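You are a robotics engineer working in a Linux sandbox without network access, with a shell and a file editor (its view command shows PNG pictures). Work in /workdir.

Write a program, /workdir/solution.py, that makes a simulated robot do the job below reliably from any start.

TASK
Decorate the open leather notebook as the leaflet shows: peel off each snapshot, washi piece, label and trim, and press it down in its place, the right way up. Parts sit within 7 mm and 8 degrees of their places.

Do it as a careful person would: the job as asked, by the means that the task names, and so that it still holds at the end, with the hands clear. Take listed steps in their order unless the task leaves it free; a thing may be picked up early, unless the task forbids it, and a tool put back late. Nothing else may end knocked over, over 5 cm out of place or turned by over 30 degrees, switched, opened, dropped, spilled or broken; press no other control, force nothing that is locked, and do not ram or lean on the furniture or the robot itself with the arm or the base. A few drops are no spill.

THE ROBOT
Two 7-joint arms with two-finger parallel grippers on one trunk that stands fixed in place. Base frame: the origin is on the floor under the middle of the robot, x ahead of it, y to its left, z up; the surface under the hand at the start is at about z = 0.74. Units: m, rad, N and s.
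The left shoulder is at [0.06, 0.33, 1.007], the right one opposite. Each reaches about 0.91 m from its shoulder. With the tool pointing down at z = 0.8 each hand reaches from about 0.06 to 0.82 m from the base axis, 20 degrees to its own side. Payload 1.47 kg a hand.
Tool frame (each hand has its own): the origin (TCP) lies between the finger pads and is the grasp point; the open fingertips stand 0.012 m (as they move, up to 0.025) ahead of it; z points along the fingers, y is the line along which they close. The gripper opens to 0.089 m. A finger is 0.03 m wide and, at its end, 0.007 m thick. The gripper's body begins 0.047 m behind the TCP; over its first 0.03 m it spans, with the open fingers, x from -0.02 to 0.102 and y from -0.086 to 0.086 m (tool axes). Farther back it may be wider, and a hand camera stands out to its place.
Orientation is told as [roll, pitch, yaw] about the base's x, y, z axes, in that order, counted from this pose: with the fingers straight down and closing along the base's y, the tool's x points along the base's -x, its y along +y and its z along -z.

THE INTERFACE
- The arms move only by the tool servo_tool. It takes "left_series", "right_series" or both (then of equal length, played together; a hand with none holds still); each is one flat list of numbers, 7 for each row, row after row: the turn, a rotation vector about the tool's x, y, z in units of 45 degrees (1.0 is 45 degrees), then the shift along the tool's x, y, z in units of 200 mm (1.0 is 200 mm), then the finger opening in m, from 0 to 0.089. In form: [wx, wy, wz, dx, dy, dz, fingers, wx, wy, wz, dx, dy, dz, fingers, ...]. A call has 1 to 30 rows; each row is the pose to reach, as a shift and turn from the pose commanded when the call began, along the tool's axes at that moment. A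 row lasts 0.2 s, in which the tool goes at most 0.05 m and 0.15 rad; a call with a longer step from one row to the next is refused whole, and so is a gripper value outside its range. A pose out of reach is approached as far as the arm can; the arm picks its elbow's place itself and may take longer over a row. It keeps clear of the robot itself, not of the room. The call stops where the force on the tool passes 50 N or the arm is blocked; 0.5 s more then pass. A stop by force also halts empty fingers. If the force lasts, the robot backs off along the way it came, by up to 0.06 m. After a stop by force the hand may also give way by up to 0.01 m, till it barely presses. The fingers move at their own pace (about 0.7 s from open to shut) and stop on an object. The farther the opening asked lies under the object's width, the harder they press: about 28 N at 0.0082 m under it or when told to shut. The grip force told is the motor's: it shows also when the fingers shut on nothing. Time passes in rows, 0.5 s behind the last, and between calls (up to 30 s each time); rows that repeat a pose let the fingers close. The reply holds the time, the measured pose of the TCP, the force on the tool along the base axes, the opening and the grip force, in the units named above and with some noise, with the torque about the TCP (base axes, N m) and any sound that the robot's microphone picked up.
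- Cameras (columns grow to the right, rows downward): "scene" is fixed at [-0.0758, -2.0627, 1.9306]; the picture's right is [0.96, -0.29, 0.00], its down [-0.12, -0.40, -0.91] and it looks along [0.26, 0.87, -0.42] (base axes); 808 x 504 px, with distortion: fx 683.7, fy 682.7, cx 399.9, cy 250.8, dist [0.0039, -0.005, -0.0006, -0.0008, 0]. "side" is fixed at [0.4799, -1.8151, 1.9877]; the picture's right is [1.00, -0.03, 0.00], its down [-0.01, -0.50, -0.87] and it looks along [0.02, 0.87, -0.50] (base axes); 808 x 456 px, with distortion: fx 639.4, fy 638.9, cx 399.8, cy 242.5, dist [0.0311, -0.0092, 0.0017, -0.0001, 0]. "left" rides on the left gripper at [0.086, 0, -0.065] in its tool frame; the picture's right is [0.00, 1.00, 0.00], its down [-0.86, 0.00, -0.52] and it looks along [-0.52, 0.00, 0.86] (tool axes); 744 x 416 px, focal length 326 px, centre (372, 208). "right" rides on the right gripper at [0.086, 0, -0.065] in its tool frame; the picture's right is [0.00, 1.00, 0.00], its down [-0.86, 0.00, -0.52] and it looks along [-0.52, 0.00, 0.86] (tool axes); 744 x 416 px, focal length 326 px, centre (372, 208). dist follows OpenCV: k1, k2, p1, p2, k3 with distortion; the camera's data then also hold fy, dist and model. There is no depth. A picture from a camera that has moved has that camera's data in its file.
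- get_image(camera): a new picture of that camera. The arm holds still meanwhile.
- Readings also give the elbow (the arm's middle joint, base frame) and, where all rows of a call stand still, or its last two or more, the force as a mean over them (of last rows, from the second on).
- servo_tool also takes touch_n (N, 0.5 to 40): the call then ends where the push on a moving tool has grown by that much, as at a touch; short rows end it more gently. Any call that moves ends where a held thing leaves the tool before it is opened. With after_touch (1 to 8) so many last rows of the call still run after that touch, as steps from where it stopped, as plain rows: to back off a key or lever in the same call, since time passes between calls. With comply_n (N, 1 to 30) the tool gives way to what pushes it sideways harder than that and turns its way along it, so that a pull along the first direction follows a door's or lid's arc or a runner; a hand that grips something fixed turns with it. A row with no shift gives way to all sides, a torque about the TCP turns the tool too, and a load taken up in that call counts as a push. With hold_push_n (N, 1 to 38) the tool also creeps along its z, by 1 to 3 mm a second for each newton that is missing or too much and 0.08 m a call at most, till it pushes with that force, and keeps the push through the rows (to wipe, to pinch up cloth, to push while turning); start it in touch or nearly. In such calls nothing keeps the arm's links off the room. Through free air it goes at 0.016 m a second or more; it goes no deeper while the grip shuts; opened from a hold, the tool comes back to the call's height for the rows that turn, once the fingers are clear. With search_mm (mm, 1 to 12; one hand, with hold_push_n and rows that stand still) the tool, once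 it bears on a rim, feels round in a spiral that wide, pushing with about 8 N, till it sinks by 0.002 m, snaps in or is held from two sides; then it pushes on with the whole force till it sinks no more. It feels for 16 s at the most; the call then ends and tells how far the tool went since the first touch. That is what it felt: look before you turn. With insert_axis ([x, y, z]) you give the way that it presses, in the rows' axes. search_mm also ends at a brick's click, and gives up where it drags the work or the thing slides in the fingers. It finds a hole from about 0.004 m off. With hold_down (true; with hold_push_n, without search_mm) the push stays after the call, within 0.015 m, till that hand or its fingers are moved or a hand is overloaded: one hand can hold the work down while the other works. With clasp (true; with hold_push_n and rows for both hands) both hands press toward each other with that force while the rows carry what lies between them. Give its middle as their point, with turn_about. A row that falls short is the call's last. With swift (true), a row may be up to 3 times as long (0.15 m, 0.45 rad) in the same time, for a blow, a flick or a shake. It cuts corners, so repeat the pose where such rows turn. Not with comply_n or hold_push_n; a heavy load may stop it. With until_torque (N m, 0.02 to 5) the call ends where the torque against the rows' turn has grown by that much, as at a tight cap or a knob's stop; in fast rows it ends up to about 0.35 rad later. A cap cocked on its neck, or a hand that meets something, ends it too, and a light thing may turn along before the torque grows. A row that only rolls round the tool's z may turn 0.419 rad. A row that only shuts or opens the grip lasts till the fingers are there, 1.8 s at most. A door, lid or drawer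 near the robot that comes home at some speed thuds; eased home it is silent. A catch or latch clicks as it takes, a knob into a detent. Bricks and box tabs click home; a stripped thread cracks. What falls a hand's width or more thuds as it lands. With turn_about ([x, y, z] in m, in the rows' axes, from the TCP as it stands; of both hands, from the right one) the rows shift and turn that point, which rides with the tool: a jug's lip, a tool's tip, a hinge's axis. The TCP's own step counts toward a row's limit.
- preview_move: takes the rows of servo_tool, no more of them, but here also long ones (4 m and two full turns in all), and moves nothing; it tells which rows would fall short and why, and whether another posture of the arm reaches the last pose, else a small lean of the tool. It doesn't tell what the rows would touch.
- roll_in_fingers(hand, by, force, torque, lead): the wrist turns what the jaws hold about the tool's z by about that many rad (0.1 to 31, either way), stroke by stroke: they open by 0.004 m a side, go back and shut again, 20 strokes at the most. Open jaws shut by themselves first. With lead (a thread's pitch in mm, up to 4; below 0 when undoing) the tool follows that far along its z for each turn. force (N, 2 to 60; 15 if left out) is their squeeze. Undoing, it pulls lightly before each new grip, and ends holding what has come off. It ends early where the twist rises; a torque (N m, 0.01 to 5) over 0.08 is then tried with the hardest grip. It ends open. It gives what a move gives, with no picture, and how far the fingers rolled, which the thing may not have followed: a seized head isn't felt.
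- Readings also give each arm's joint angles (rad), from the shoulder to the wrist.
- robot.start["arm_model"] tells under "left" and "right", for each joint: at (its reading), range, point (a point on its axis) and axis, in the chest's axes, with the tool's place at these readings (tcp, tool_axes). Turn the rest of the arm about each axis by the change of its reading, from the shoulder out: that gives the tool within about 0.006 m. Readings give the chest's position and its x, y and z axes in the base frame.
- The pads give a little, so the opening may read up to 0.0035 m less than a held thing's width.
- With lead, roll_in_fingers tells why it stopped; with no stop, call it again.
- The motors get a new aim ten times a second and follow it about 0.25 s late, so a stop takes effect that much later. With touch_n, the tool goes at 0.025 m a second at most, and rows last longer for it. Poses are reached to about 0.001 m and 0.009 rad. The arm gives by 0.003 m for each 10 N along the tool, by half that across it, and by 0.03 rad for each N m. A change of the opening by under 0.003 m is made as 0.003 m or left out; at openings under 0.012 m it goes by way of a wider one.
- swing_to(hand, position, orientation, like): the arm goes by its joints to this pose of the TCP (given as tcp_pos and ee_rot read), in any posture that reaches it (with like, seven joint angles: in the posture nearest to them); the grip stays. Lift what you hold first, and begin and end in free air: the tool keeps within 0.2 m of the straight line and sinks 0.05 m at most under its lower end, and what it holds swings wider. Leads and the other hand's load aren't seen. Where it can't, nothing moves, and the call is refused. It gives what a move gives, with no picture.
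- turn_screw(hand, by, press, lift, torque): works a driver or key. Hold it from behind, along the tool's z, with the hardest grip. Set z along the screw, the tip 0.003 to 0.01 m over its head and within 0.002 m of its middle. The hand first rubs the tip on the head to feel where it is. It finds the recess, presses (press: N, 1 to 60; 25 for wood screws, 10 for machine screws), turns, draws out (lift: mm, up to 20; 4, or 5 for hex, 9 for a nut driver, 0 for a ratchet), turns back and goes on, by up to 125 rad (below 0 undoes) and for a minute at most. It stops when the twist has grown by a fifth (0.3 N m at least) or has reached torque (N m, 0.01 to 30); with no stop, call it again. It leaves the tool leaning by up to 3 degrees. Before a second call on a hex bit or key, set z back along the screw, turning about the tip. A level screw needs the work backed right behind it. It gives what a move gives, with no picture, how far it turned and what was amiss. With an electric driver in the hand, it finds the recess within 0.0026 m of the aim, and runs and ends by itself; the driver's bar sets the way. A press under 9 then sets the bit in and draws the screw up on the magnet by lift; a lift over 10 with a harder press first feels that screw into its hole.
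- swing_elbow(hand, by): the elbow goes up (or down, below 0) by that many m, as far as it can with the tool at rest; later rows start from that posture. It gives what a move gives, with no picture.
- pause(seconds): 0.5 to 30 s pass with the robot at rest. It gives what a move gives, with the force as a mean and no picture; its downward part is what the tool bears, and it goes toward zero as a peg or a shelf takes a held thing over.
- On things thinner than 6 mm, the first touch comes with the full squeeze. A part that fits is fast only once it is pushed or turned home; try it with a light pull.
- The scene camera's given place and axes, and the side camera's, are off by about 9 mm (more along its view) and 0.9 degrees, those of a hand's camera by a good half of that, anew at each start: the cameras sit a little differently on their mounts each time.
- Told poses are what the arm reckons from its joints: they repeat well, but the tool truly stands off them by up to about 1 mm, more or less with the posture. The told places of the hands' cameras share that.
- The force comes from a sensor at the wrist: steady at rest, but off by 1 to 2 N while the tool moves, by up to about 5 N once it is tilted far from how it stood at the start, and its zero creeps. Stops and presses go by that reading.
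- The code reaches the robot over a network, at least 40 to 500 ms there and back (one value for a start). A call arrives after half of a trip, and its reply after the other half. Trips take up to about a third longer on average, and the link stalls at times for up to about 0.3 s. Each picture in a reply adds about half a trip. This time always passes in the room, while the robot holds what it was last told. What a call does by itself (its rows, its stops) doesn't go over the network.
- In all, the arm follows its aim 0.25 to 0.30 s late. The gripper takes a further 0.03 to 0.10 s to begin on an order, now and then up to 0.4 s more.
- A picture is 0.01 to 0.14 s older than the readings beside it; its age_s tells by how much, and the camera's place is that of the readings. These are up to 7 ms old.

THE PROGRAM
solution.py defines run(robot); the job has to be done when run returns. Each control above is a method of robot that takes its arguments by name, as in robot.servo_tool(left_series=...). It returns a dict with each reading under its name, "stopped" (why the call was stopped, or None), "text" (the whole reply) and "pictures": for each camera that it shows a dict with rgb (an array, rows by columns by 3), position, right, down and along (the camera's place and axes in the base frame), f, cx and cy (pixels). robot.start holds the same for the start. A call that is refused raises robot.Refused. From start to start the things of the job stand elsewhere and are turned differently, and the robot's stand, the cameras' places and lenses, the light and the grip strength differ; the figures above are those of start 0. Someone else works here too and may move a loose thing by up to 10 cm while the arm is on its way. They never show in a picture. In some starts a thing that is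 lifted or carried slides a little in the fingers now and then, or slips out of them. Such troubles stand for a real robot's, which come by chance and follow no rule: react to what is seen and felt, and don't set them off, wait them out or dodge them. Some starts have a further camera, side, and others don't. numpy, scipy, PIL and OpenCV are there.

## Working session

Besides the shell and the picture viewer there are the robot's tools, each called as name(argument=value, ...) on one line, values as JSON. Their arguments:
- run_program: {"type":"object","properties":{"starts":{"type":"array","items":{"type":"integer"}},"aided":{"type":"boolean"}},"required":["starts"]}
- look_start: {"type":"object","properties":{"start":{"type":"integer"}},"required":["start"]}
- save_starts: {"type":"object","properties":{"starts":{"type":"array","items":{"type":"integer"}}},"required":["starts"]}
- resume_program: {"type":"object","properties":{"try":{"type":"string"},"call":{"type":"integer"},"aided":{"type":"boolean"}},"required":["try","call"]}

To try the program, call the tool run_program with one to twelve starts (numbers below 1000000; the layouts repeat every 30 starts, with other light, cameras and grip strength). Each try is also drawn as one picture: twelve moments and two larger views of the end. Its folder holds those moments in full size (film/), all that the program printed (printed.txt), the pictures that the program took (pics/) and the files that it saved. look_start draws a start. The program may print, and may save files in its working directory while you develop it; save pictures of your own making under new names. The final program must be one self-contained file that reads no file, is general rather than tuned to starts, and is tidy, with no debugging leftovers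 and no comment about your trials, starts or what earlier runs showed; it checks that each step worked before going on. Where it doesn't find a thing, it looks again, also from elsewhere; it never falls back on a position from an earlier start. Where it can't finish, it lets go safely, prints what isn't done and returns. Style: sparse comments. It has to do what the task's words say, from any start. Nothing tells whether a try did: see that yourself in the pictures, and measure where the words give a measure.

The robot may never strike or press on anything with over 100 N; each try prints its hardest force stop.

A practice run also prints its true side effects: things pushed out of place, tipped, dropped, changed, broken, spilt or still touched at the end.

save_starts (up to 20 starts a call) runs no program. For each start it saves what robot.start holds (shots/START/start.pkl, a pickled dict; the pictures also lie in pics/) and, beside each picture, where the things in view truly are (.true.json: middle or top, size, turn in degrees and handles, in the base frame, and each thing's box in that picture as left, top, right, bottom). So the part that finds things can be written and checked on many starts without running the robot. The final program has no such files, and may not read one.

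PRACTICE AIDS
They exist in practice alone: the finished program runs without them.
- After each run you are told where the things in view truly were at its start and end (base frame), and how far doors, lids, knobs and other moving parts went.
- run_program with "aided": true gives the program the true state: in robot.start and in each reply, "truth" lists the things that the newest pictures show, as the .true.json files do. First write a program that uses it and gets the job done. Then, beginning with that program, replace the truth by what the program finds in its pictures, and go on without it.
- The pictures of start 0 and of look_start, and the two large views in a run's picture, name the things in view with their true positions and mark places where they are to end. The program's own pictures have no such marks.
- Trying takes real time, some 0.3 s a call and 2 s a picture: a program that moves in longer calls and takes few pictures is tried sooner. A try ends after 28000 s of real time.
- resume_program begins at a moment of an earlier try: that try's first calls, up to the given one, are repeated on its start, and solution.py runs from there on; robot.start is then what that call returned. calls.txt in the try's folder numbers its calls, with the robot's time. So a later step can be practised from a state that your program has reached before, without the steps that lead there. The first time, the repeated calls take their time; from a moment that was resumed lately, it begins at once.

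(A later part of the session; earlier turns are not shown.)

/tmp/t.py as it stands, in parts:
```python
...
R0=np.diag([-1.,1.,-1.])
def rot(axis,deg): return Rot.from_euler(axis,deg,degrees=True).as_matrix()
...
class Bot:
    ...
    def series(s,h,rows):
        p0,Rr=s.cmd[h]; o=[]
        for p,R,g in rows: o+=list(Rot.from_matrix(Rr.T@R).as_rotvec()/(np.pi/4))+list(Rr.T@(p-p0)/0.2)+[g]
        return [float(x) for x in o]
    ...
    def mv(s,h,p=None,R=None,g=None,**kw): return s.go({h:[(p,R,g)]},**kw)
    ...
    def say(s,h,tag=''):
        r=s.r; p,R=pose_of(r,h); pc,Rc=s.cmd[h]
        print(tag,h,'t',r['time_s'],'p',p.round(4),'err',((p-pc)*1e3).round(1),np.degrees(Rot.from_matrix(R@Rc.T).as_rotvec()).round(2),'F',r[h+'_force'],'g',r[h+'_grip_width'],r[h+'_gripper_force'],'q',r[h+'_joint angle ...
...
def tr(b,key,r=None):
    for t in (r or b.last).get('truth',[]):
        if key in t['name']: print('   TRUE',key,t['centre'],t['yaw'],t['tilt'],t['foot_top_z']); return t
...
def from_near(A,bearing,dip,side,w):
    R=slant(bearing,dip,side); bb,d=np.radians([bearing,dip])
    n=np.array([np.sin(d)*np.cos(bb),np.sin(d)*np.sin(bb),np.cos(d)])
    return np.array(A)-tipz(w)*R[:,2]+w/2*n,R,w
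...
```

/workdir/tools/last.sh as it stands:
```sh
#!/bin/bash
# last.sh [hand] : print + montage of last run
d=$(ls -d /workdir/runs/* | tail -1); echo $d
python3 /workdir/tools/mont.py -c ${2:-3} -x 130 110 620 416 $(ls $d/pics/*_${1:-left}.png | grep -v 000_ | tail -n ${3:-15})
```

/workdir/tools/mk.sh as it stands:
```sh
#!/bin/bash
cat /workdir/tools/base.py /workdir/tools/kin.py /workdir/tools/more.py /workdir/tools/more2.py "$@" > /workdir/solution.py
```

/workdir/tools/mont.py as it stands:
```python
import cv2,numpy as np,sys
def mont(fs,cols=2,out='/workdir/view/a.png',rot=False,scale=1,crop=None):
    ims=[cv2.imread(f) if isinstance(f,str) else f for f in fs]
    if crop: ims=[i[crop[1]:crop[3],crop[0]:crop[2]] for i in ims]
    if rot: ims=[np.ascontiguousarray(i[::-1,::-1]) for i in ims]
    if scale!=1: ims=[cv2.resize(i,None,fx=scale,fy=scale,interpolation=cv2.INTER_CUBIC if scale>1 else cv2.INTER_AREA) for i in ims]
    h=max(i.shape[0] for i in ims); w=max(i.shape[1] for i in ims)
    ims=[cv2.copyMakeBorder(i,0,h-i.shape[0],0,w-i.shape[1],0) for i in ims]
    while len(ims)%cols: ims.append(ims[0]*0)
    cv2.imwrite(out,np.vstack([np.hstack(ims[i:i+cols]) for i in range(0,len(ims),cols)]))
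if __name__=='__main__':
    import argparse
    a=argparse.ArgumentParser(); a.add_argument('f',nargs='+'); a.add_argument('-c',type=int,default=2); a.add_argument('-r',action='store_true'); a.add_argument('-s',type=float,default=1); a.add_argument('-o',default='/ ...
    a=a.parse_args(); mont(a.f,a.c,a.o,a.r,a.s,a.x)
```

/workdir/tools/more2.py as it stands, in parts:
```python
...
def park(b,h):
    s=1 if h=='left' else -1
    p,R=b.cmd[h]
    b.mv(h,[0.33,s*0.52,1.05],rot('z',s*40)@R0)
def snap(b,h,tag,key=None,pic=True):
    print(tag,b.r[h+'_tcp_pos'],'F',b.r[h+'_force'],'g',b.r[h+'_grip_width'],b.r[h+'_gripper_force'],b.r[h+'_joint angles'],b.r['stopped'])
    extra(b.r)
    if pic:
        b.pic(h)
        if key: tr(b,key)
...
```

resume_program(try="023_start8", call=27, aided=true)

```text
start 8: the program ran to its end; ended at 57 s after 14 calls; force stops 0; side effects: none; picture: runs/024_start8/film.png
truly, at the start (base frame, m): small lake snapshot middle [0.548, 0.297, 0.819], turned -90.0 degrees; small meadow snapshot middle [0.536, 0.192, 0.819], turned -90.0 degrees; small sunset snapshot middle [0.536, -0.192, 0.819], turned -90.0 degrees; small snow snapshot middle [0.546, -0.297, 0.819], turned -90.0 degrees; long beige washi piece middle [0.398, 0.215, 0.787], turned 0.0 degrees; long teal washi piece middle [0.398, 0.165, 0.787], turned 0.0 degrees; long red washi piece middle [0.398, -0.165, 0.787], turned 0.0 degrees; long blue washi piece middle [0.398, -0.215, 0.787], turned 0.0 degrees; yellow caption label middle [0.535, 0.382, 0.819], turned 0.0 degrees; pink caption label middle [0.535, -0.382, 0.819], turned 0.0 degrees; stick-on wax seal middle [0.387, 0.29, 0.79], turned -90.0 degrees; stick-on gold star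 middle [0.388, 0.36, 0.79], turned -90.0 degrees; stick-on purple heart middle [0.387, -0.29, 0.79], turned -90.0 degrees; stick-on mint button middle [0.387, -0.36, 0.79], turned -90.0 degrees; sticker project board middle [0.455, 0.0, 0.779], turned -90.0 degrees; open leather notebook middle [0.49, 0.0, 0.75], turned -90.0 degrees
truly, at the end (base frame, m): small lake snapshot middle [0.548, 0.297, 0.819], turned -90.0 degrees; small meadow snapshot middle [0.536, 0.192, 0.819], turned -90.0 degrees; small sunset snapshot middle [0.536, -0.192, 0.819], turned -90.0 degrees; small snow snapshot middle [0.546, -0.297, 0.819], turned -90.0 degrees; long beige washi piece middle [0.398, 0.215, 0.787], turned 0.0 degrees; long teal washi piece middle [0.398, 0.165, 0.787], turned 0.0 degrees; long red washi piece middle [0.398, -0.165, 0.787], turned 0.0 degrees; long blue washi piece middle [0.549, 0.017, 0.754], turned 0.0 degrees; yellow caption label middle [0.535, 0.382, 0.819], turned 0.0 degrees; pink caption label middle [0.535, -0.382, 0.819], turned 0.0 degrees; stick-on wax seal middle [0.387, 0.29, 0.79], turned -90.0 degrees; stick-on gold star middle [0.388, 0.36, 0.79], turned -90.0 degrees; stick-on purple heart middle [0.387, -0.29, 0.79], turned -90.0 degrees; stick-on mint button middle [0.387, -0.36, 0.79], turned -90.0 degrees; open leather notebook middle [0.489, 0.0, 0.75], turned -90.0 degrees; sticker project board middle [0.455, 0.0, 0.779], turned -90.0 degrees
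back 0.004 [0.518, 0.0173, 0.7944] F [-0.1, 0.0, -0.1] g 0.03 0.0 [1.468, 0.567, -0.789, 2.267, 0.056, 0.082, 2.353] None
   TRUE blue [0.547, 0.017, 0.765] 0.0 8 [0.753, 0.777]
back 0.008 [0.5141, 0.0178, 0.7946] F [0.2, 0.3, -0.1] g 0.03 0.1 [1.485, 0.564, -0.801, 2.279, 0.056, 0.08, 2.358] None
   TRUE blue [0.547, 0.017, 0.764] 0.0 15 [0.753, 0.774]
back 0.012 [0.5103, 0.0169, 0.7942] F [0.2, 0.0, -0.1] g 0.03 0.2 [1.503, 0.562, -0.81, 2.288, 0.056, 0.079, 2.365] None
   TRUE blue [0.549, 0.017, 0.754] 0.0 2 [0.753, 0.755]
back 0.020 [0.5026, 0.0176, 0.7946] F [0.3, 0.1, -0.2] g 0.03 0.0 [1.539, 0.555, -0.833, 2.313, 0.058, 0.075, 2.374] None
   TRUE blue [0.549, 0.017, 0.754] 0.0 2 [0.753, 0.755]
back 0.030 [0.4925, 0.0174, 0.7947] F [0.1, 0.1, -0.3] g 0.03 0.2 [1.587, 0.546, -0.86, 2.34, 0.059, 0.07, 2.389] None
   TRUE blue [0.549, 0.017, 0.754] 0.0 2 [0.753, 0.755]
up [0.4923, 0.0173, 0.8343] F [0.2, 0.1, -0.1] g 0.03 0.2 [1.721, 0.464, -1.012, 2.342, 0.023, 0.169, 2.381] None
   TRUE blue [0.549, 0.017, 0.754] 0.0 2 [0.753, 0.755]
wait [0.4923, 0.0173, 0.8343] F [0.2, 0.1, -0.1] g 0.03 0.2 [1.721, 0.464, -1.012, 2.342, 0.023, 0.169, 2.381] None
   TRUE blue [0.549, 0.017, 0.754] 0.0 2 [0.753, 0.755]
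```

```bash
cd /workdir; tools/last.sh left 3 7
```

```text
/workdir/runs/024_start8
```

View /workdir/view/a.png

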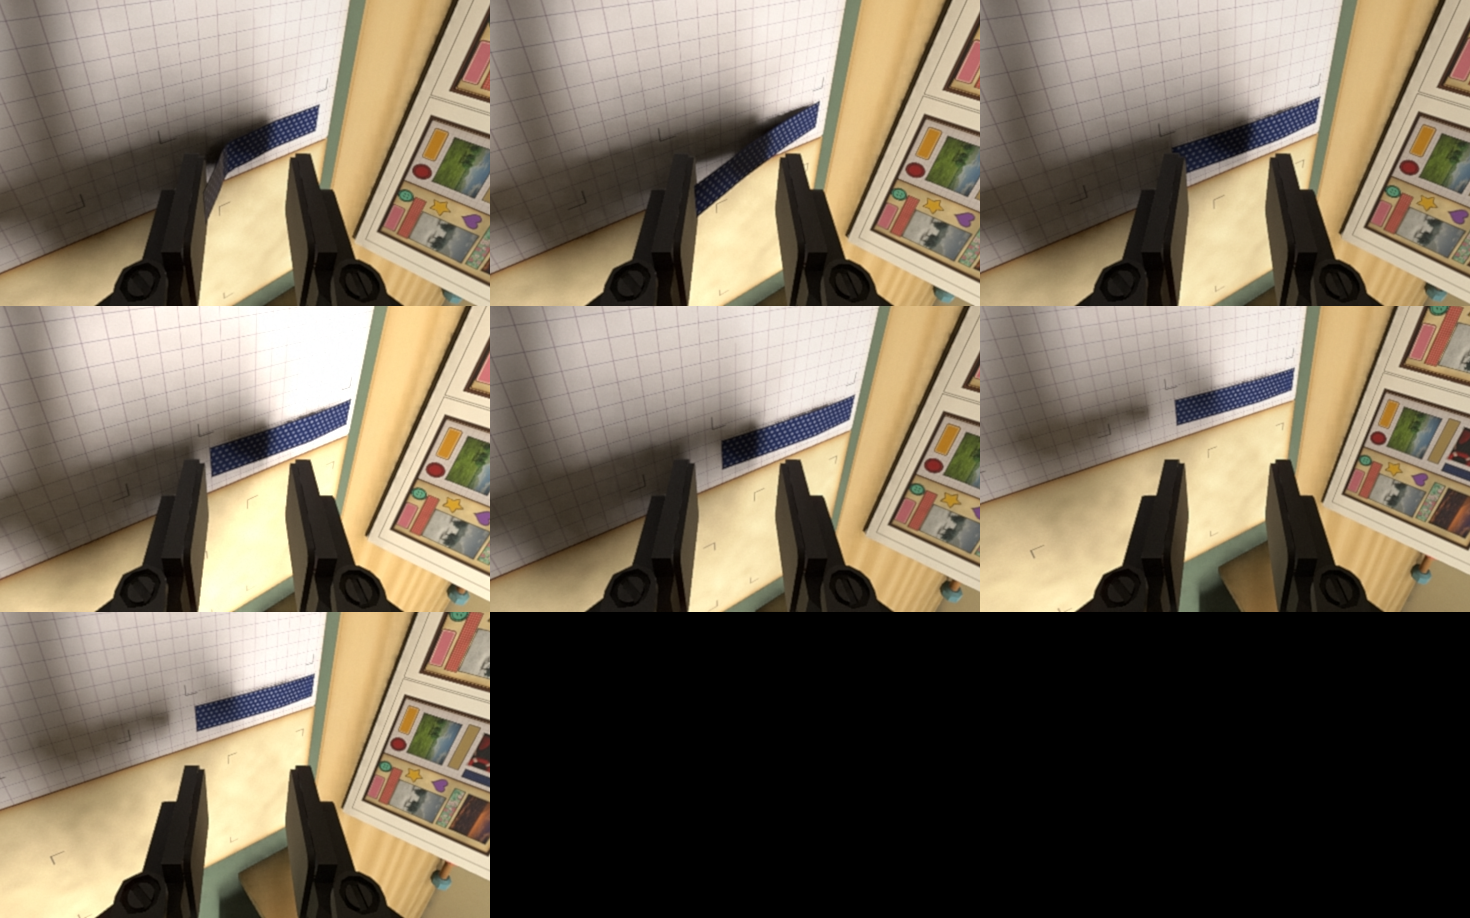

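```bash
cd /workdir; cat > exp/e19.py <<'EOF'
def run(robot):
    b=Bot(robot); key='blue'; h='left'; side=1; dip=60
    p,R=b.cmd[h]
    for s in (0.002,0.004,0.006,0.008,0.012,0.016,0.02,0.03,0.04):
        b.mv(h,p+[-s*0.3,0,s],R,step=0.002); b.r=robot.pause(seconds=0.6); snap(b,h,'up %.3f'%s,key); tr(b,'notebook')
EOF
tools/mk.sh exp/e19.py
```

```text
(no output)
```

resume_program(try="023_start8", call=23, aided=true)

```text
start 8: the program ran to its end; ended at 68 s after 27 calls; force stops 0; side effects: spread dotted is still touched; picture: runs/025_start8/film.png
truly, at the start (base frame, m): small lake snapshot middle [0.548, 0.297, 0.819], turned -90.0 degrees; small meadow snapshot middle [0.536, 0.192, 0.819], turned -90.0 degrees; small sunset snapshot middle [0.536, -0.192, 0.819], turned -90.0 degrees; small snow snapshot middle [0.546, -0.297, 0.819], turned -90.0 degrees; long beige washi piece middle [0.398, 0.215, 0.787], turned 0.0 degrees; long teal washi piece middle [0.398, 0.165, 0.787], turned 0.0 degrees; long red washi piece middle [0.398, -0.165, 0.787], turned 0.0 degrees; long blue washi piece middle [0.398, -0.215, 0.787], turned 0.0 degrees; yellow caption label middle [0.535, 0.382, 0.819], turned 0.0 degrees; pink caption label middle [0.535, -0.382, 0.819], turned 0.0 degrees; stick-on wax seal middle [0.387, 0.29, 0.79], turned -90.0 degrees; stick-on gold star middle [0.388, 0.36, 0.79], turned -90.0 degrees; stick-on purple heart middle [0.387, -0.29, 0.79], turned -90.0 degrees; stick-on mint button middle [0.387, -0.36, 0.79], turned -90.0 degrees; sticker project board middle [0.455, 0.0, 0.779], turned -90.0 degrees; open leather notebook middle [0.49, 0.0, 0.75], turned -90.0 degrees
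truly, at the end (base frame, m): small lake snapshot middle [0.548, 0.297, 0.819], turned -90.0 degrees; small meadow snapshot middle [0.536, 0.192, 0.819], turned -90.0 degrees; small sunset snapshot middle [0.536, -0.192, 0.819], turned -90.0 degrees; small snow snapshot middle [0.546, -0.297, 0.819], turned -90.0 degrees; long beige washi piece middle [0.398, 0.215, 0.787], turned 0.0 degrees; long teal washi piece middle [0.398, 0.165, 0.787], turned 0.0 degrees; long red washi piece middle [0.398, -0.165, 0.787], turned 0.0 degrees; long blue washi piece middle [0.528, 0.016, 0.785], turned 0.0 degrees; yellow caption label middle [0.535, 0.382, 0.819], turned 0.0 degrees; pink caption label middle [0.535, -0.382, 0.819], turned 0.0 degrees; stick-on wax seal middle [0.387, 0.29, 0.79], turned -90.0 degrees; stick-on gold star middle [0.388, 0.36, 0.79], turned -90.0 degrees; stick-on purple heart middle [0.387, -0.29, 0.79], turned -90.0 degrees; stick-on mint button middle [0.387, -0.36, 0.79], turned -90.0 degrees; open leather notebook middle [0.488, 0.0, 0.75], turned -90.0 degrees; sticker project board middle [0.455, 0.0, 0.779], turned -90.0 degrees
up 0.002 [0.5092, 0.0174, 0.7885] F [2.1, 0.2, -0.2] g 0.0005 22.9 [1.492, 0.572, -0.796, 2.292, 0.056, 0.065, 2.37] None
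   TRUE blue [0.548, 0.017, 0.766] 0.0 2 [0.753, 0.779]
   TRUE notebook [0.488, 0.0, 0.75] -90.0 0 [0.747, 0.753]
up 0.004 [0.5082, 0.0177, 0.7906] F [-0.3, 0.3, 0.0] g 0.0005 23.4 [1.499, 0.565, -0.803, 2.295, 0.054, 0.072, 2.37] None
   TRUE blue [0.547, 0.017, 0.767] 0.0 9 [0.753, 0.781]
   TRUE notebook [0.488, 0.0, 0.75] -90.0 0 [0.747, 0.753]
up 0.006 [0.5083, 0.0178, 0.7926] F [0.8, 0.0, -0.3] g 0.0005 23.0 [1.504, 0.56, -0.81, 2.295, 0.054, 0.075, 2.368] None
   TRUE blue [0.547, 0.017, 0.768] 0.0 14 [0.753, 0.783]
   TRUE notebook [0.488, 0.0, 0.75] -90.0 0 [0.747, 0.753]
up 0.008 [0.5068, 0.0172, 0.7951] F [-0.3, -0.3, 0.1] g 0.0005 23.2 [1.517, 0.555, -0.819, 2.299, 0.052, 0.08, 2.37] None
   TRUE blue [0.545, 0.016, 0.769] 0.0 19 [0.753, 0.785]
   TRUE notebook [0.488, 0.0, 0.75] -90.0 0 [0.747, 0.753]
up 0.012 [0.5062, 0.0177, 0.7983] F [0.6, 0.8, -0.3] g 0.0005 22.9 [1.531, 0.548, -0.833, 2.3, 0.049, 0.089, 2.372] None
   TRUE blue [0.544, 0.017, 0.771] 0.0 23 [0.753, 0.788]
   TRUE notebook [0.488, 0.0, 0.75] -90.0 0 [0.747, 0.753]
up 0.016 [0.505, 0.0173, 0.8027] F [0.2, 0.1, -0.2] g 0.0005 23.6 [1.546, 0.538, -0.848, 2.304, 0.047, 0.099, 2.37] None
   TRUE blue [0.543, 0.016, 0.773] 0.0 28 [0.753, 0.793]
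   TRUE notebook [0.488, 0.0, 0.75] -90.0 0 [0.747, 0.753]
up 0.020 [0.5041, 0.0174, 0.8062] F [0.2, 0.2, -0.1] g 0.0005 22.8 [1.562, 0.529, -0.864, 2.307, 0.044, 0.106, 2.372] None
   TRUE blue [0.541, 0.017, 0.775] 0.0 31 [0.753, 0.796]
   TRUE notebook [0.488, 0.0, 0.75] -90.0 0 [0.747, 0.753]
up 0.030 [0.5004, 0.0172, 0.8169] F [0.2, 0.0, -0.3] g 0.0005 23.3 [1.613, 0.503, -0.911, 2.32, 0.033, 0.131, 2.375] None
   TRUE blue [0.535, 0.017, 0.78] 0.0 41 [0.753, 0.807]
   TRUE notebook [0.488, 0.0, 0.75] -90.0 0 [0.747, 0.753]
up 0.040 [0.4979, 0.0168, 0.8266] F [0.2, 0.2, -0.2] g 0.0005 22.8 [1.656, 0.482, -0.955, 2.325, 0.021, 0.155, 2.381] None
   TRUE blue [0.528, 0.016, 0.785] 0.0 52 [0.753, 0.817]
   TRUE notebook [0.488, 0.0, 0.75] -90.0 0 [0.747, 0.753]
```

```bash
cd /workdir; tools/last.sh left 3 9
```

```text
/workdir/runs/025_start8
```

View /workdir/view/a.png

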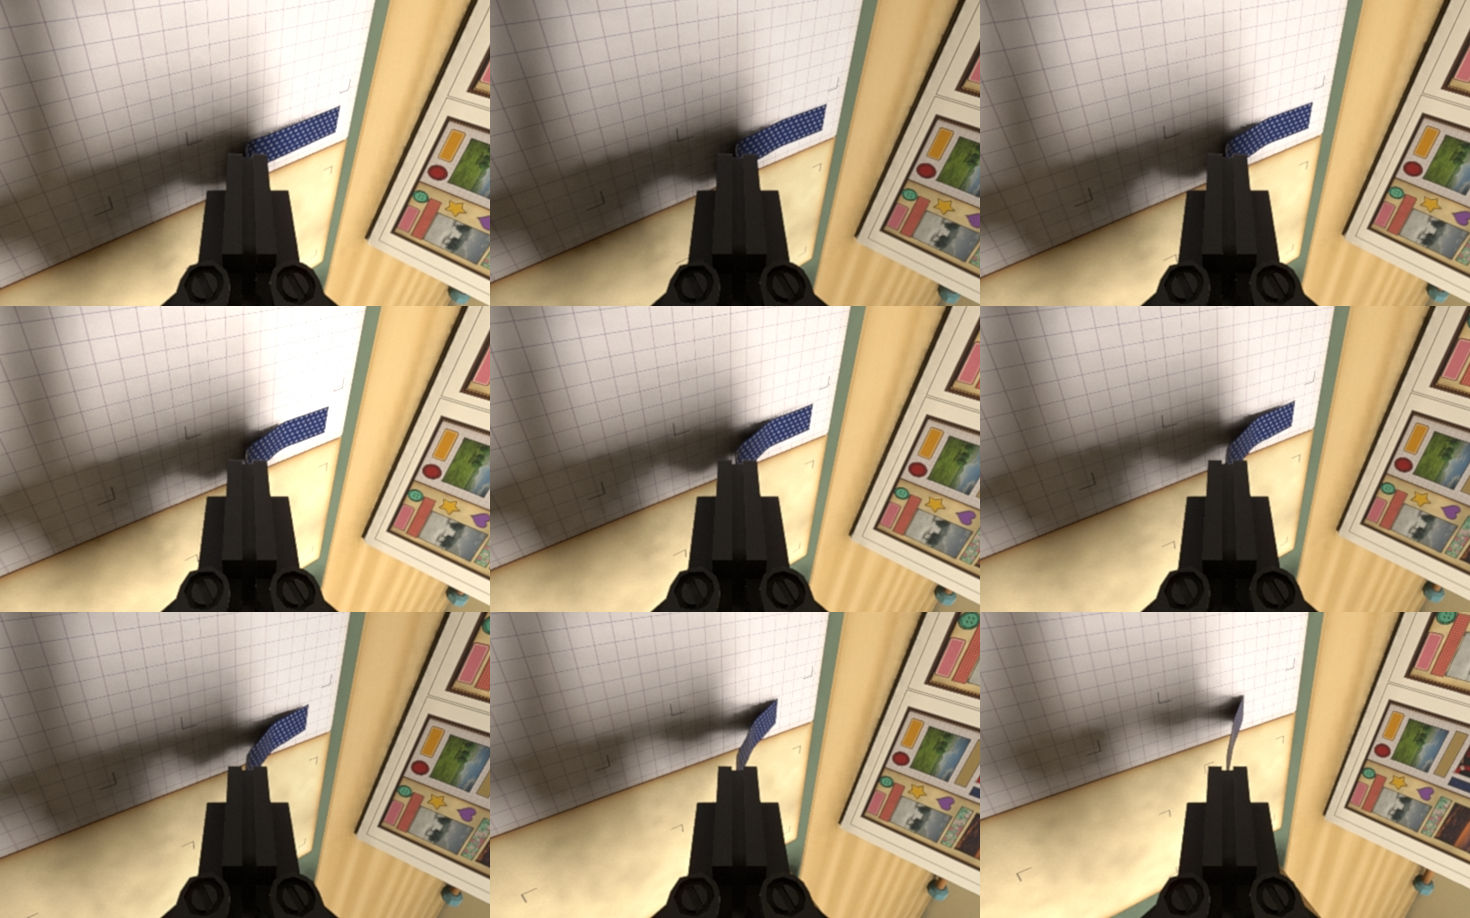

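```bash
cd /workdir; cat > exp/e20.py <<'EOF'
import time
def prev(b,h,poses):
    rows=[(p,R,0.02) for p,R in poses]
    return b.robot.preview_move(**{h+'_series':b.series(h,rows)})
def run(robot):
    b=Bot(robot); N=np.array([0.44,0.1,0])
    park(b,'left'); b.say('left')
    h='right'
    b.mv(h,[0.45,-0.1,1.0],rot('z',-90)@R0); b.say(h)
    for d1,d2 in((45,60),(60,60),(70,70),(70,80)):
        E=N+[-0.110,0.215,0.787]; tgt=N+[0.0024,0.098,0.753]
        P=lambda A,bb,d: from_near(A,bb,d,1,0)[:2]
        poses=[P(E+[-0.02,0,0.1],0,d1),P(E+[-0.025,0,-0.01],0,d1),P(E+[0.03,0,0.11],0,d1),P(tgt+[0,-0.05,0.13],-90,d2),P(tgt+[0,-0.015,0.01],-90,d2),P(tgt+[0,0,0.0],-90,90)]
        t=time.time(); r=prev(b,h,poses); print(d1,d2,time.time()-t,{k:v for k,v in r.items()})
EOF
tools/mk.sh exp/e20.py
```

```text
(no output)
```

run_program(starts=[4], aided=true)

```text
start 4: the program ran to its end; ended at 6 s after 6 calls; force stops 0; side effects: none; picture: runs/026_start4/film.png
truly, at the start (base frame, m): small lake snapshot middle [0.498, 0.397, 0.819], turned -90.0 degrees; small meadow snapshot middle [0.486, 0.292, 0.819], turned -90.0 degrees; small sunset snapshot middle [0.486, -0.092, 0.819], turned -90.0 degrees; small snow snapshot middle [0.496, -0.197, 0.819], turned -90.0 degrees; long beige washi piece middle [0.348, 0.315, 0.787], turned 0.0 degrees; long teal washi piece middle [0.348, 0.265, 0.787], turned 0.0 degrees; long red washi piece middle [0.348, -0.065, 0.787], turned 0.0 degrees; long blue washi piece middle [0.348, -0.115, 0.787], turned 0.0 degrees; yellow caption label middle [0.485, 0.482, 0.819], turned 0.0 degrees; pink caption label middle [0.485, -0.282, 0.819], turned 0.0 degrees; stick-on wax seal middle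 [0.337, 0.39, 0.79], turned -90.0 degrees; stick-on gold star middle [0.338, 0.46, 0.79], turned -90.0 degrees; stick-on purple heart middle [0.337, -0.19, 0.79], turned -90.0 degrees; stick-on mint button middle [0.337, -0.26, 0.79], turned -90.0 degrees; sticker project board middle [0.405, 0.1, 0.779], turned -90.0 degrees; open leather notebook middle [0.44, 0.1, 0.75], turned -90.0 degrees
truly, at the end (base frame, m): small lake snapshot middle [0.498, 0.397, 0.819], turned -90.0 degrees; small meadow snapshot middle [0.486, 0.292, 0.819], turned -90.0 degrees; small sunset snapshot middle [0.486, -0.092, 0.819], turned -90.0 degrees; small snow snapshot middle [0.496, -0.197, 0.819], turned -90.0 degrees; long beige washi piece middle [0.348, 0.315, 0.787], turned 0.0 degrees; long teal washi piece middle [0.348, 0.265, 0.787], turned 0.0 degrees; long red washi piece middle [0.348, -0.065, 0.787], turned 0.0 degrees; long blue washi piece middle [0.348, -0.115, 0.787], turned 0.0 degrees; yellow caption label middle [0.485, 0.482, 0.819], turned 0.0 degrees; pink caption label middle [0.485, -0.282, 0.819], turned 0.0 degrees; stick-on wax seal middle [0.337, 0.39, 0.79], turned -90.0 degrees; stick-on gold star middle [0.338, 0.46, 0.79], turned -90.0 degrees; stick-on purple heart middle [0.337, -0.19, 0.79], turned -90.0 degrees; stick-on mint button middle [0.337, -0.26, 0.79], turned -90.0 degrees; sticker project board middle [0.405, 0.1, 0.779], turned -90.0 degrees; open leather notebook middle [0.44, 0.1, 0.75], turned -90.0 degrees
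pped': None, 'text': 'every row is in reach', 'every row is in reach': '', 'truth': [{'name': 'small lake snapshot', 'centre': [0.498, 0.397, 0.819], 'size': [0.06, 0.08, 0.0], 'yaw': -90.0, 'tilt': 0, 'foot_top_z': [0.819, 0.819]}, {'name': 'small meadow snapshot', 'centre': [0.486, 0.292, 0.819], 'size': [0.078, 0.056, 0.0], 'yaw': -90.0, 'tilt': 0, 'foot_top_z': [0.819, 0.819]}, {'name': 'small sunset snapshot', 'centre': [0.486, -0.092, 0.819], 'size': [0.078, 0.056, 0.0], 'yaw': -90.0, 'tilt': 0, 'foot_top_z': [0.819, 0.819]}, {'name': 'small snow snapshot', 'centre': [0.496, -0.197, 0.819], 'size': [0.058, 0.076, 0.0], 'yaw': -90.0, 'tilt': 0, 'foot_top_z': [0.819, 0.819]}, {'name': 'long beige washi piece', 'centre': [0.348, 0.315, 0.787], 'size': [0.08, 0.016, 0.0], 'yaw': 0.0, 'tilt': 0, 'foot_top_z': [0.787, 0.787]}, {'name': 'long teal washi piece', 'centre': [0.348, 0.265, 0.787], 'size': [0.08, 0.016, 0.0], 'yaw': 0.0, 'tilt': 0, 'foot_top_z': [0.787, 0.787]}, {'name': 'long red washi piece', 'centre': [0.348, -0.065, 0.787], 'size': [0.08, 0.016, 0.0], 'yaw': 0.0, 'tilt': 0, 'foot_top_z': [0.787, 0.787]}, {'name': 'long blue washi piece', 'centre': [0.348, -0.115, 0.787], 'size': [0.08, 0.016, 0.0], 'yaw': 0.0, 'tilt': 0, 'foot_top_z': [0.787, 0.787]}, {'name': 'yellow caption label', 'centre': [0.485, 0.482, 0.819], 'size': [0.05, 0.018, 0.0], 'yaw': 0.0, 'tilt': 0, 'foot_top_z': [0.819, 0.819]}, {'name': 'pink caption label', 'centre': [0.485, -0.282, 0.819], 'size': [0.05, 0.018, 0.0], 'yaw': 0.0, 'tilt': 0, 'foot_top_z': [0.819, 0.819]}, {'name': 'stick-on wax seal', 'centre': [0.337, 0.39, 0.79], 'size': [0.025, 0.025, 0.005], 'yaw': -90.0, 'tilt': 0, 'foot_top_z': [0.787, 0.792]}, {'name': 'stick-on gold star', 'centre': [0.338, 0.46, 0.79], 'size': [0.027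, 0.026, 0.005], 'yaw': -90.0, 'tilt': 0, 'foot_top_z': [0.787, 0.792]}, {'name': 'stick-on purple heart', 'centre': [0.337, -0.19, 0.79], 'size': [0.026, 0.023, 0.005], 'yaw': -90.0, 'tilt': 0, 'foot_top_z': [0.787, 0.792]}, {'name': 'stick-on mint button', 'centre': [0.337, -0.26, 0.79], 'size': [0.022, 0.022, 0.005], 'yaw': -90.0, 'tilt': 0, 'foot_top_z': [0.787, 0.792]}, {'name': 'sticker project board', 'centre': [0.405, 0.1, 0.779], 'size': [0.86, 0.32, 0.079], 'yaw': -90.0, 'tilt': 0, 'foot_top_z': [0.74, 0.819]}, {'name': 'open leather notebook', 'centre': [0.44, 0.1, 0.75], 'size': [0.228, 0.216, 0.006], 'yaw': -90.0, 'tilt': 0, 'foot_top_z': [0.747, 0.753]}], 'pictures': {}}
```

```bash
cd /workdir; python3 tools/mont.py -c 3 -s 0.65 shots/{1,2,3,4,5,6,7,9,10,11,21,25}/pics/000_scene.png; cat $(ls -d runs/* | tail -1)/printed.txt
```

```text
 left t 2.6 p [0.3301 0.5202 1.0493] err [ 0.1  0.2 -0.7] [-0.07  0.09 -0.29] F [0.6, -0.2, 0.1] g 0.0888 0.1 q [0.576, -0.862, -0.796, 2.236, -0.572, 1.588, -2.47] el [-0.086, 0.4691, 1.2259] stop None
 right t 5.9 p [ 0.4501 -0.1004  1.0003] err [ 0.1 -0.4  0.3] [-0.17 -0.11  0.22] F [0.2, -0.1, 0.2] g 0.0888 0.0 q [1.21, -0.096, -0.651, 2.028, -0.066, 1.192, -0.988] el [0.0951, -0.328, 1.303] stop None
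45 60 0.7994375228881836 {'stopped': None, 'text': 'right hand would fall short: row 1, 2, 3, 4, 5, 6 (row 1: the arm would meet the other arm; short by 0.014 m and 0.017 rad; another posture of the arm reaches the last pose)', 'right hand would fall short': 'row 1, 2, 3, 4, 5, 6 (row 1: the arm would meet the other arm; short by 0.014 m and 0.017 rad; another posture of the arm reaches the last pose)', 'truth': [{'name': 'small lake snapshot', 'centre': [0.498, 0.397, 0.819], 'size': [0.06, 0.08, 0.0], 'yaw': -90.0, 'tilt': 0, 'foot_top_z': [0.819, 0.819]}, {'name': 'small meadow snapshot', 'centre': [0.486, 0.292, 0.819], 'size': [0.078, 0.056, 0.0], 'yaw': -90.0, 'tilt': 0, 'foot_top_z': [0.819, 0.819]}, {'name': 'small sunset snapshot', 'centre': [0.486, -0.092, 0.819], 'size': [0.078, 0.056, 0.0], 'yaw': -90.0, 'tilt': 0, 'foot_top_z': [0.819, 0.819]}, {'name': 'small snow snapshot', 'centre': [0.496, -0.197, 0.819], 'size': [0.058, 0.076, 0.0], 'yaw': -90.0, 'tilt': 0, 'foot_top_z': [0.819, 0.819]}, {'name': 'long beige washi piece', 'centre': [0.348, 0.315, 0.787], 'size': [0.08, 0.016, 0.0], 'yaw': 0.0, 'tilt': 0, 'foot_top_z': [0.787, 0.787]}, {'name': 'long teal washi piece', 'centre': [0.348, 0.265, 0.787], 'size': [0.08, 0.016, 0.0], 'yaw': 0.0, 'tilt': 0, 'foot_top_z': [0.787, 0.787]}, {'name': 'long red washi piece', 'centre': [0.348, -0.065, 0.787], 'size': [0.08, 0.016, 0.0], 'yaw': 0.0, 'tilt': 0, 'foot_top_z': [0.787, 0.787]}, {'name': 'long blue washi piece', 'centre': [0.348, -0.115, 0.787], 'size': [0.08, 0.016, 0.0], 'yaw': 0.0, 'tilt': 0, 'foot_top_z': [0.787, 0.787]}, {'name': 'yellow caption label', 'centre': [0.485, 0.482, 0.819], 'size': [0.05, 0.018, 0.0], 'yaw': 0.0, 'tilt': 0, 'foot_top_z': [0.819, 0.819]}, {'name': 'pink caption label', 'centre':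 [0.485, -0.282, 0.819], 'size': [0.05, 0.018, 0.0], 'yaw': 0.0, 'tilt': 0, 'foot_top_z': [0.819, 0.819]}, {'name': 'stick-on wax seal', 'centre': [0.337, 0.39, 0.79], 'size': [0.025, 0.025, 0.005], 'yaw': -90.0, 'tilt': 0, 'foot_top_z': [0.787, 0.792]}, {'name': 'stick-on gold star', 'centre': [0.338, 0.46, 0.79], 'size': [0.027, 0.026, 0.005], 'yaw': -90.0, 'tilt': 0, 'foot_top_z': [0.787, 0.792]}, {'name': 'stick-on purple heart', 'centre': [0.337, -0.19, 0.79], 'size': [0.026, 0.023, 0.005], 'yaw': -90.0, 'tilt': 0, 'foot_top_z': [0.787, 0.792]}, {'name': 'stick-on mint button', 'centre': [0.337, -0.26, 0.79], 'size': [0.022, 0.022, 0.005], 'yaw': -90.0, 'tilt': 0, 'foot_top_z': [0.787, 0.792]}, {'name': 'sticker project board', 'centre': [0.405, 0.1, 0.779], 'size': [0.86, 0.32, 0.079], 'yaw': -90.0, 'tilt': 0, 'foot_top_z': [0.74, 0.819]}, {'name': 'open leather notebook', 'centre': [0.44, 0.1, 0.75], 'size': [0.228, 0.216, 0.006], 'yaw': -90.0, 'tilt': 0, 'foot_top_z': [0.747, 0.753]}], 'pictures': {}}
60 60 0.48493194580078125 {'stopped': None, 'text': 'right hand would fall short: row 2, 4, 5, 6 (row 2: the arm would meet the other arm; short by 0.023 m and 0.0 rad; another posture of the arm reaches the last pose)', 'right hand would fall short': 'row 2, 4, 5, 6 (row 2: the arm would meet the other arm; short by 0.023 m and 0.0 rad; another posture of the arm reaches the last pose)', 'truth': [{'name': 'small lake snapshot', 'centre': [0.498, 0.397, 0.819], 'size': [0.06, 0.08, 0.0], 'yaw': -90.0, 'tilt': 0, 'foot_top_z': [0.819, 0.819]}, {'name': 'small meadow snapshot', 'centre': [0.486, 0.292, 0.819], 'size': [0.078, 0.056, 0.0], 'yaw': -90.0, 'tilt': 0, 'foot_top_z': [0.819, 0.819]}, {'name': 'small sunset snapshot', 'centre': [0.486, -0.092, 0.819], 'size':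 [0.078, 0.056, 0.0], 'yaw': -90.0, 'tilt': 0, 'foot_top_z': [0.819, 0.819]}, {'name': 'small snow snapshot', 'centre': [0.496, -0.197, 0.819], 'size': [0.058, 0.076, 0.0], 'yaw': -90.0, 'tilt': 0, 'foot_top_z': [0.819, 0.819]}, {'name': 'long beige washi piece', 'centre': [0.348, 0.315, 0.787], 'size': [0.08, 0.016, 0.0], 'yaw': 0.0, 'tilt': 0, 'foot_top_z': [0.787, 0.787]}, {'name': 'long teal washi piece', 'centre': [0.348, 0.265, 0.787], 'size': [0.08, 0.016, 0.0], 'yaw': 0.0, 'tilt': 0, 'foot_top_z': [0.787, 0.787]}, {'name': 'long red washi piece', 'centre': [0.348, -0.065, 0.787], 'size': [0.08, 0.016, 0.0], 'yaw': 0.0, 'tilt': 0, 'foot_top_z': [0.787, 0.787]}, {'name': 'long blue washi piece', 'centre': [0.348, -0.115, 0.787], 'size': [0.08, 0.016, 0.0], 'yaw': 0.0, 'tilt': 0, 'foot_top_z': [0.787, 0.787]}, {'name': 'yellow caption label', 'centre': [0.485, 0.482, 0.819], 'size': [0.05, 0.018, 0.0], 'yaw': 0.0, 'tilt': 0, 'foot_top_z': [0.819, 0.819]}, {'name': 'pink caption label', 'centre': [0.485, -0.282, 0.819], 'size': [0.05, 0.018, 0.0], 'yaw': 0.0, 'tilt': 0, 'foot_top_z': [0.819, 0.819]}, {'name': 'stick-on wax seal', 'centre': [0.337, 0.39, 0.79], 'size': [0.025, 0.025, 0.005], 'yaw': -90.0, 'tilt': 0, 'foot_top_z': [0.787, 0.792]}, {'name': 'stick-on gold star', 'centre': [0.338, 0.46, 0.79], 'size': [0.027, 0.026, 0.005], 'yaw': -90.0, 'tilt': 0, 'foot_top_z': [0.787, 0.792]}, {'name': 'stick-on purple heart', 'centre': [0.337, -0.19, 0.79], 'size': [0.026, 0.023, 0.005], 'yaw': -90.0, 'tilt': 0, 'foot_top_z': [0.787, 0.792]}, {'name': 'stick-on mint button', 'centre': [0.337, -0.26, 0.79], 'size': [0.022, 0.022, 0.005], 'yaw': -90.0, 'tilt': 0, 'foot_top_z': [0.787, 0.792]}, {'name': 'sticker project board', 'centre': [0.405, 0.1, 0.779], 'size': [0.86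, 0.32, 0.079], 'yaw': -90.0, 'tilt': 0, 'foot_top_z': [0.74, 0.819]}, {'name': 'open leather notebook', 'centre': [0.44, 0.1, 0.75], 'size': [0.228, 0.216, 0.006], 'yaw': -90.0, 'tilt': 0, 'foot_top_z': [0.747, 0.753]}], 'pictures': {}}
70 70 0.12874150276184082 {'stopped': None, 'text': 'every row is in reach', 'every row is in reach': '', 'truth': [{'name': 'small lake snapshot', 'centre': [0.498, 0.397, 0.819], 'size': [0.06, 0.08, 0.0], 'yaw': -90.0, 'tilt': 0, 'foot_top_z': [0.819, 0.819]}, {'name': 'small meadow snapshot', 'centre': [0.486, 0.292, 0.819], 'size': [0.078, 0.056, 0.0], 'yaw': -90.0, 'tilt': 0, 'foot_top_z': [0.819, 0.819]}, {'name': 'small sunset snapshot', 'centre': [0.486, -0.092, 0.819], 'size': [0.078, 0.056, 0.0], 'yaw': -90.0, 'tilt': 0, 'foot_top_z': [0.819, 0.819]}, {'name': 'small snow snapshot', 'centre': [0.496, -0.197, 0.819], 'size': [0.058, 0.076, 0.0], 'yaw': -90.0, 'tilt': 0, 'foot_top_z': [0.819, 0.819]}, {'name': 'long beige washi piece', 'centre': [0.348, 0.315, 0.787], 'size': [0.08, 0.016, 0.0], 'yaw': 0.0, 'tilt': 0, 'foot_top_z': [0.787, 0.787]}, {'name': 'long teal washi piece', 'centre': [0.348, 0.265, 0.787], 'size': [0.08, 0.016, 0.0], 'yaw': 0.0, 'tilt': 0, 'foot_top_z': [0.787, 0.787]}, {'name': 'long red washi piece', 'centre': [0.348, -0.065, 0.787], 'size': [0.08, 0.016, 0.0], 'yaw': 0.0, 'tilt': 0, 'foot_top_z': [0.787, 0.787]}, {'name': 'long blue washi piece', 'centre': [0.348, -0.115, 0.787], 'size': [0.08, 0.016, 0.0], 'yaw': 0.0, 'tilt': 0, 'foot_top_z': [0.787, 0.787]}, {'name': 'yellow caption label', 'centre': [0.485, 0.482, 0.819], 'size': [0.05, 0.018, 0.0], 'yaw': 0.0, 'tilt': 0, 'foot_top_z': [0.819, 0.819]}, {'name': 'pink caption label', 'centre': [0.485, -0.282, 0.819], 'size': [0.05, 0.018, 0.0], 'yaw':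 0.0, 'tilt': 0, 'foot_top_z': [0.819, 0.819]}, {'name': 'stick-on wax seal', 'centre': [0.337, 0.39, 0.79], 'size': [0.025, 0.025, 0.005], 'yaw': -90.0, 'tilt': 0, 'foot_top_z': [0.787, 0.792]}, {'name': 'stick-on gold star', 'centre': [0.338, 0.46, 0.79], 'size': [0.027, 0.026, 0.005], 'yaw': -90.0, 'tilt': 0, 'foot_top_z': [0.787, 0.792]}, {'name': 'stick-on purple heart', 'centre': [0.337, -0.19, 0.79], 'size': [0.026, 0.023, 0.005], 'yaw': -90.0, 'tilt': 0, 'foot_top_z': [0.787, 0.792]}, {'name': 'stick-on mint button', 'centre': [0.337, -0.26, 0.79], 'size': [0.022, 0.022, 0.005], 'yaw': -90.0, 'tilt': 0, 'foot_top_z': [0.787, 0.792]}, {'name': 'sticker project board', 'centre': [0.405, 0.1, 0.779], 'size': [0.86, 0.32, 0.079], 'yaw': -90.0, 'tilt': 0, 'foot_top_z': [0.74, 0.819]}, {'name': 'open leather notebook', 'centre': [0.44, 0.1, 0.75], 'size': [0.228, 0.216, 0.006], 'yaw': -90.0, 'tilt': 0, 'foot_top_z': [0.747, 0.753]}], 'pictures': {}}
70 80 0.12601423263549805 {'stopped': None, 'text': 'every row is in reach', 'every row is in reach': '', 'truth': [{'name': 'small lake snapshot', 'centre': [0.498, 0.397, 0.819], 'size': [0.06, 0.08, 0.0], 'yaw': -90.0, 'tilt': 0, 'foot_top_z': [0.819, 0.819]}, {'name': 'small meadow snapshot', 'centre': [0.486, 0.292, 0.819], 'size': [0.078, 0.056, 0.0], 'yaw': -90.0, 'tilt': 0, 'foot_top_z': [0.819, 0.819]}, {'name': 'small sunset snapshot', 'centre': [0.486, -0.092, 0.819], 'size': [0.078, 0.056, 0.0], 'yaw': -90.0, 'tilt': 0, 'foot_top_z': [0.819, 0.819]}, {'name': 'small snow snapshot', 'centre': [0.496, -0.197, 0.819], 'size': [0.058, 0.076, 0.0], 'yaw': -90.0, 'tilt': 0, 'foot_top_z': [0.819, 0.819]}, {'name': 'long beige washi piece', 'centre': [0.348, 0.315, 0.787], 'size': [0.08, 0.016, 0.0], 'yaw': 0.0, 'tilt':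 0, 'foot_top_z': [0.787, 0.787]}, {'name': 'long teal washi piece', 'centre': [0.348, 0.265, 0.787], 'size': [0.08, 0.016, 0.0], 'yaw': 0.0, 'tilt': 0, 'foot_top_z': [0.787, 0.787]}, {'name': 'long red washi piece', 'centre': [0.348, -0.065, 0.787], 'size': [0.08, 0.016, 0.0], 'yaw': 0.0, 'tilt': 0, 'foot_top_z': [0.787, 0.787]}, {'name': 'long blue washi piece', 'centre': [0.348, -0.115, 0.787], 'size': [0.08, 0.016, 0.0], 'yaw': 0.0, 'tilt': 0, 'foot_top_z': [0.787, 0.787]}, {'name': 'yellow caption label', 'centre': [0.485, 0.482, 0.819], 'size': [0.05, 0.018, 0.0], 'yaw': 0.0, 'tilt': 0, 'foot_top_z': [0.819, 0.819]}, {'name': 'pink caption label', 'centre': [0.485, -0.282, 0.819], 'size': [0.05, 0.018, 0.0], 'yaw': 0.0, 'tilt': 0, 'foot_top_z': [0.819, 0.819]}, {'name': 'stick-on wax seal', 'centre': [0.337, 0.39, 0.79], 'size': [0.025, 0.025, 0.005], 'yaw': -90.0, 'tilt': 0, 'foot_top_z': [0.787, 0.792]}, {'name': 'stick-on gold star', 'centre': [0.338, 0.46, 0.79], 'size': [0.027, 0.026, 0.005], 'yaw': -90.0, 'tilt': 0, 'foot_top_z': [0.787, 0.792]}, {'name': 'stick-on purple heart', 'centre': [0.337, -0.19, 0.79], 'size': [0.026, 0.023, 0.005], 'yaw': -90.0, 'tilt': 0, 'foot_top_z': [0.787, 0.792]}, {'name': 'stick-on mint button', 'centre': [0.337, -0.26, 0.79], 'size': [0.022, 0.022, 0.005], 'yaw': -90.0, 'tilt': 0, 'foot_top_z': [0.787, 0.792]}, {'name': 'sticker project board', 'centre': [0.405, 0.1, 0.779], 'size': [0.86, 0.32, 0.079], 'yaw': -90.0, 'tilt': 0, 'foot_top_z': [0.74, 0.819]}, {'name': 'open leather notebook', 'centre': [0.44, 0.1, 0.75], 'size': [0.228, 0.216, 0.006], 'yaw': -90.0, 'tilt': 0, 'foot_top_z': [0.747, 0.753]}], 'pictures': {}}
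```

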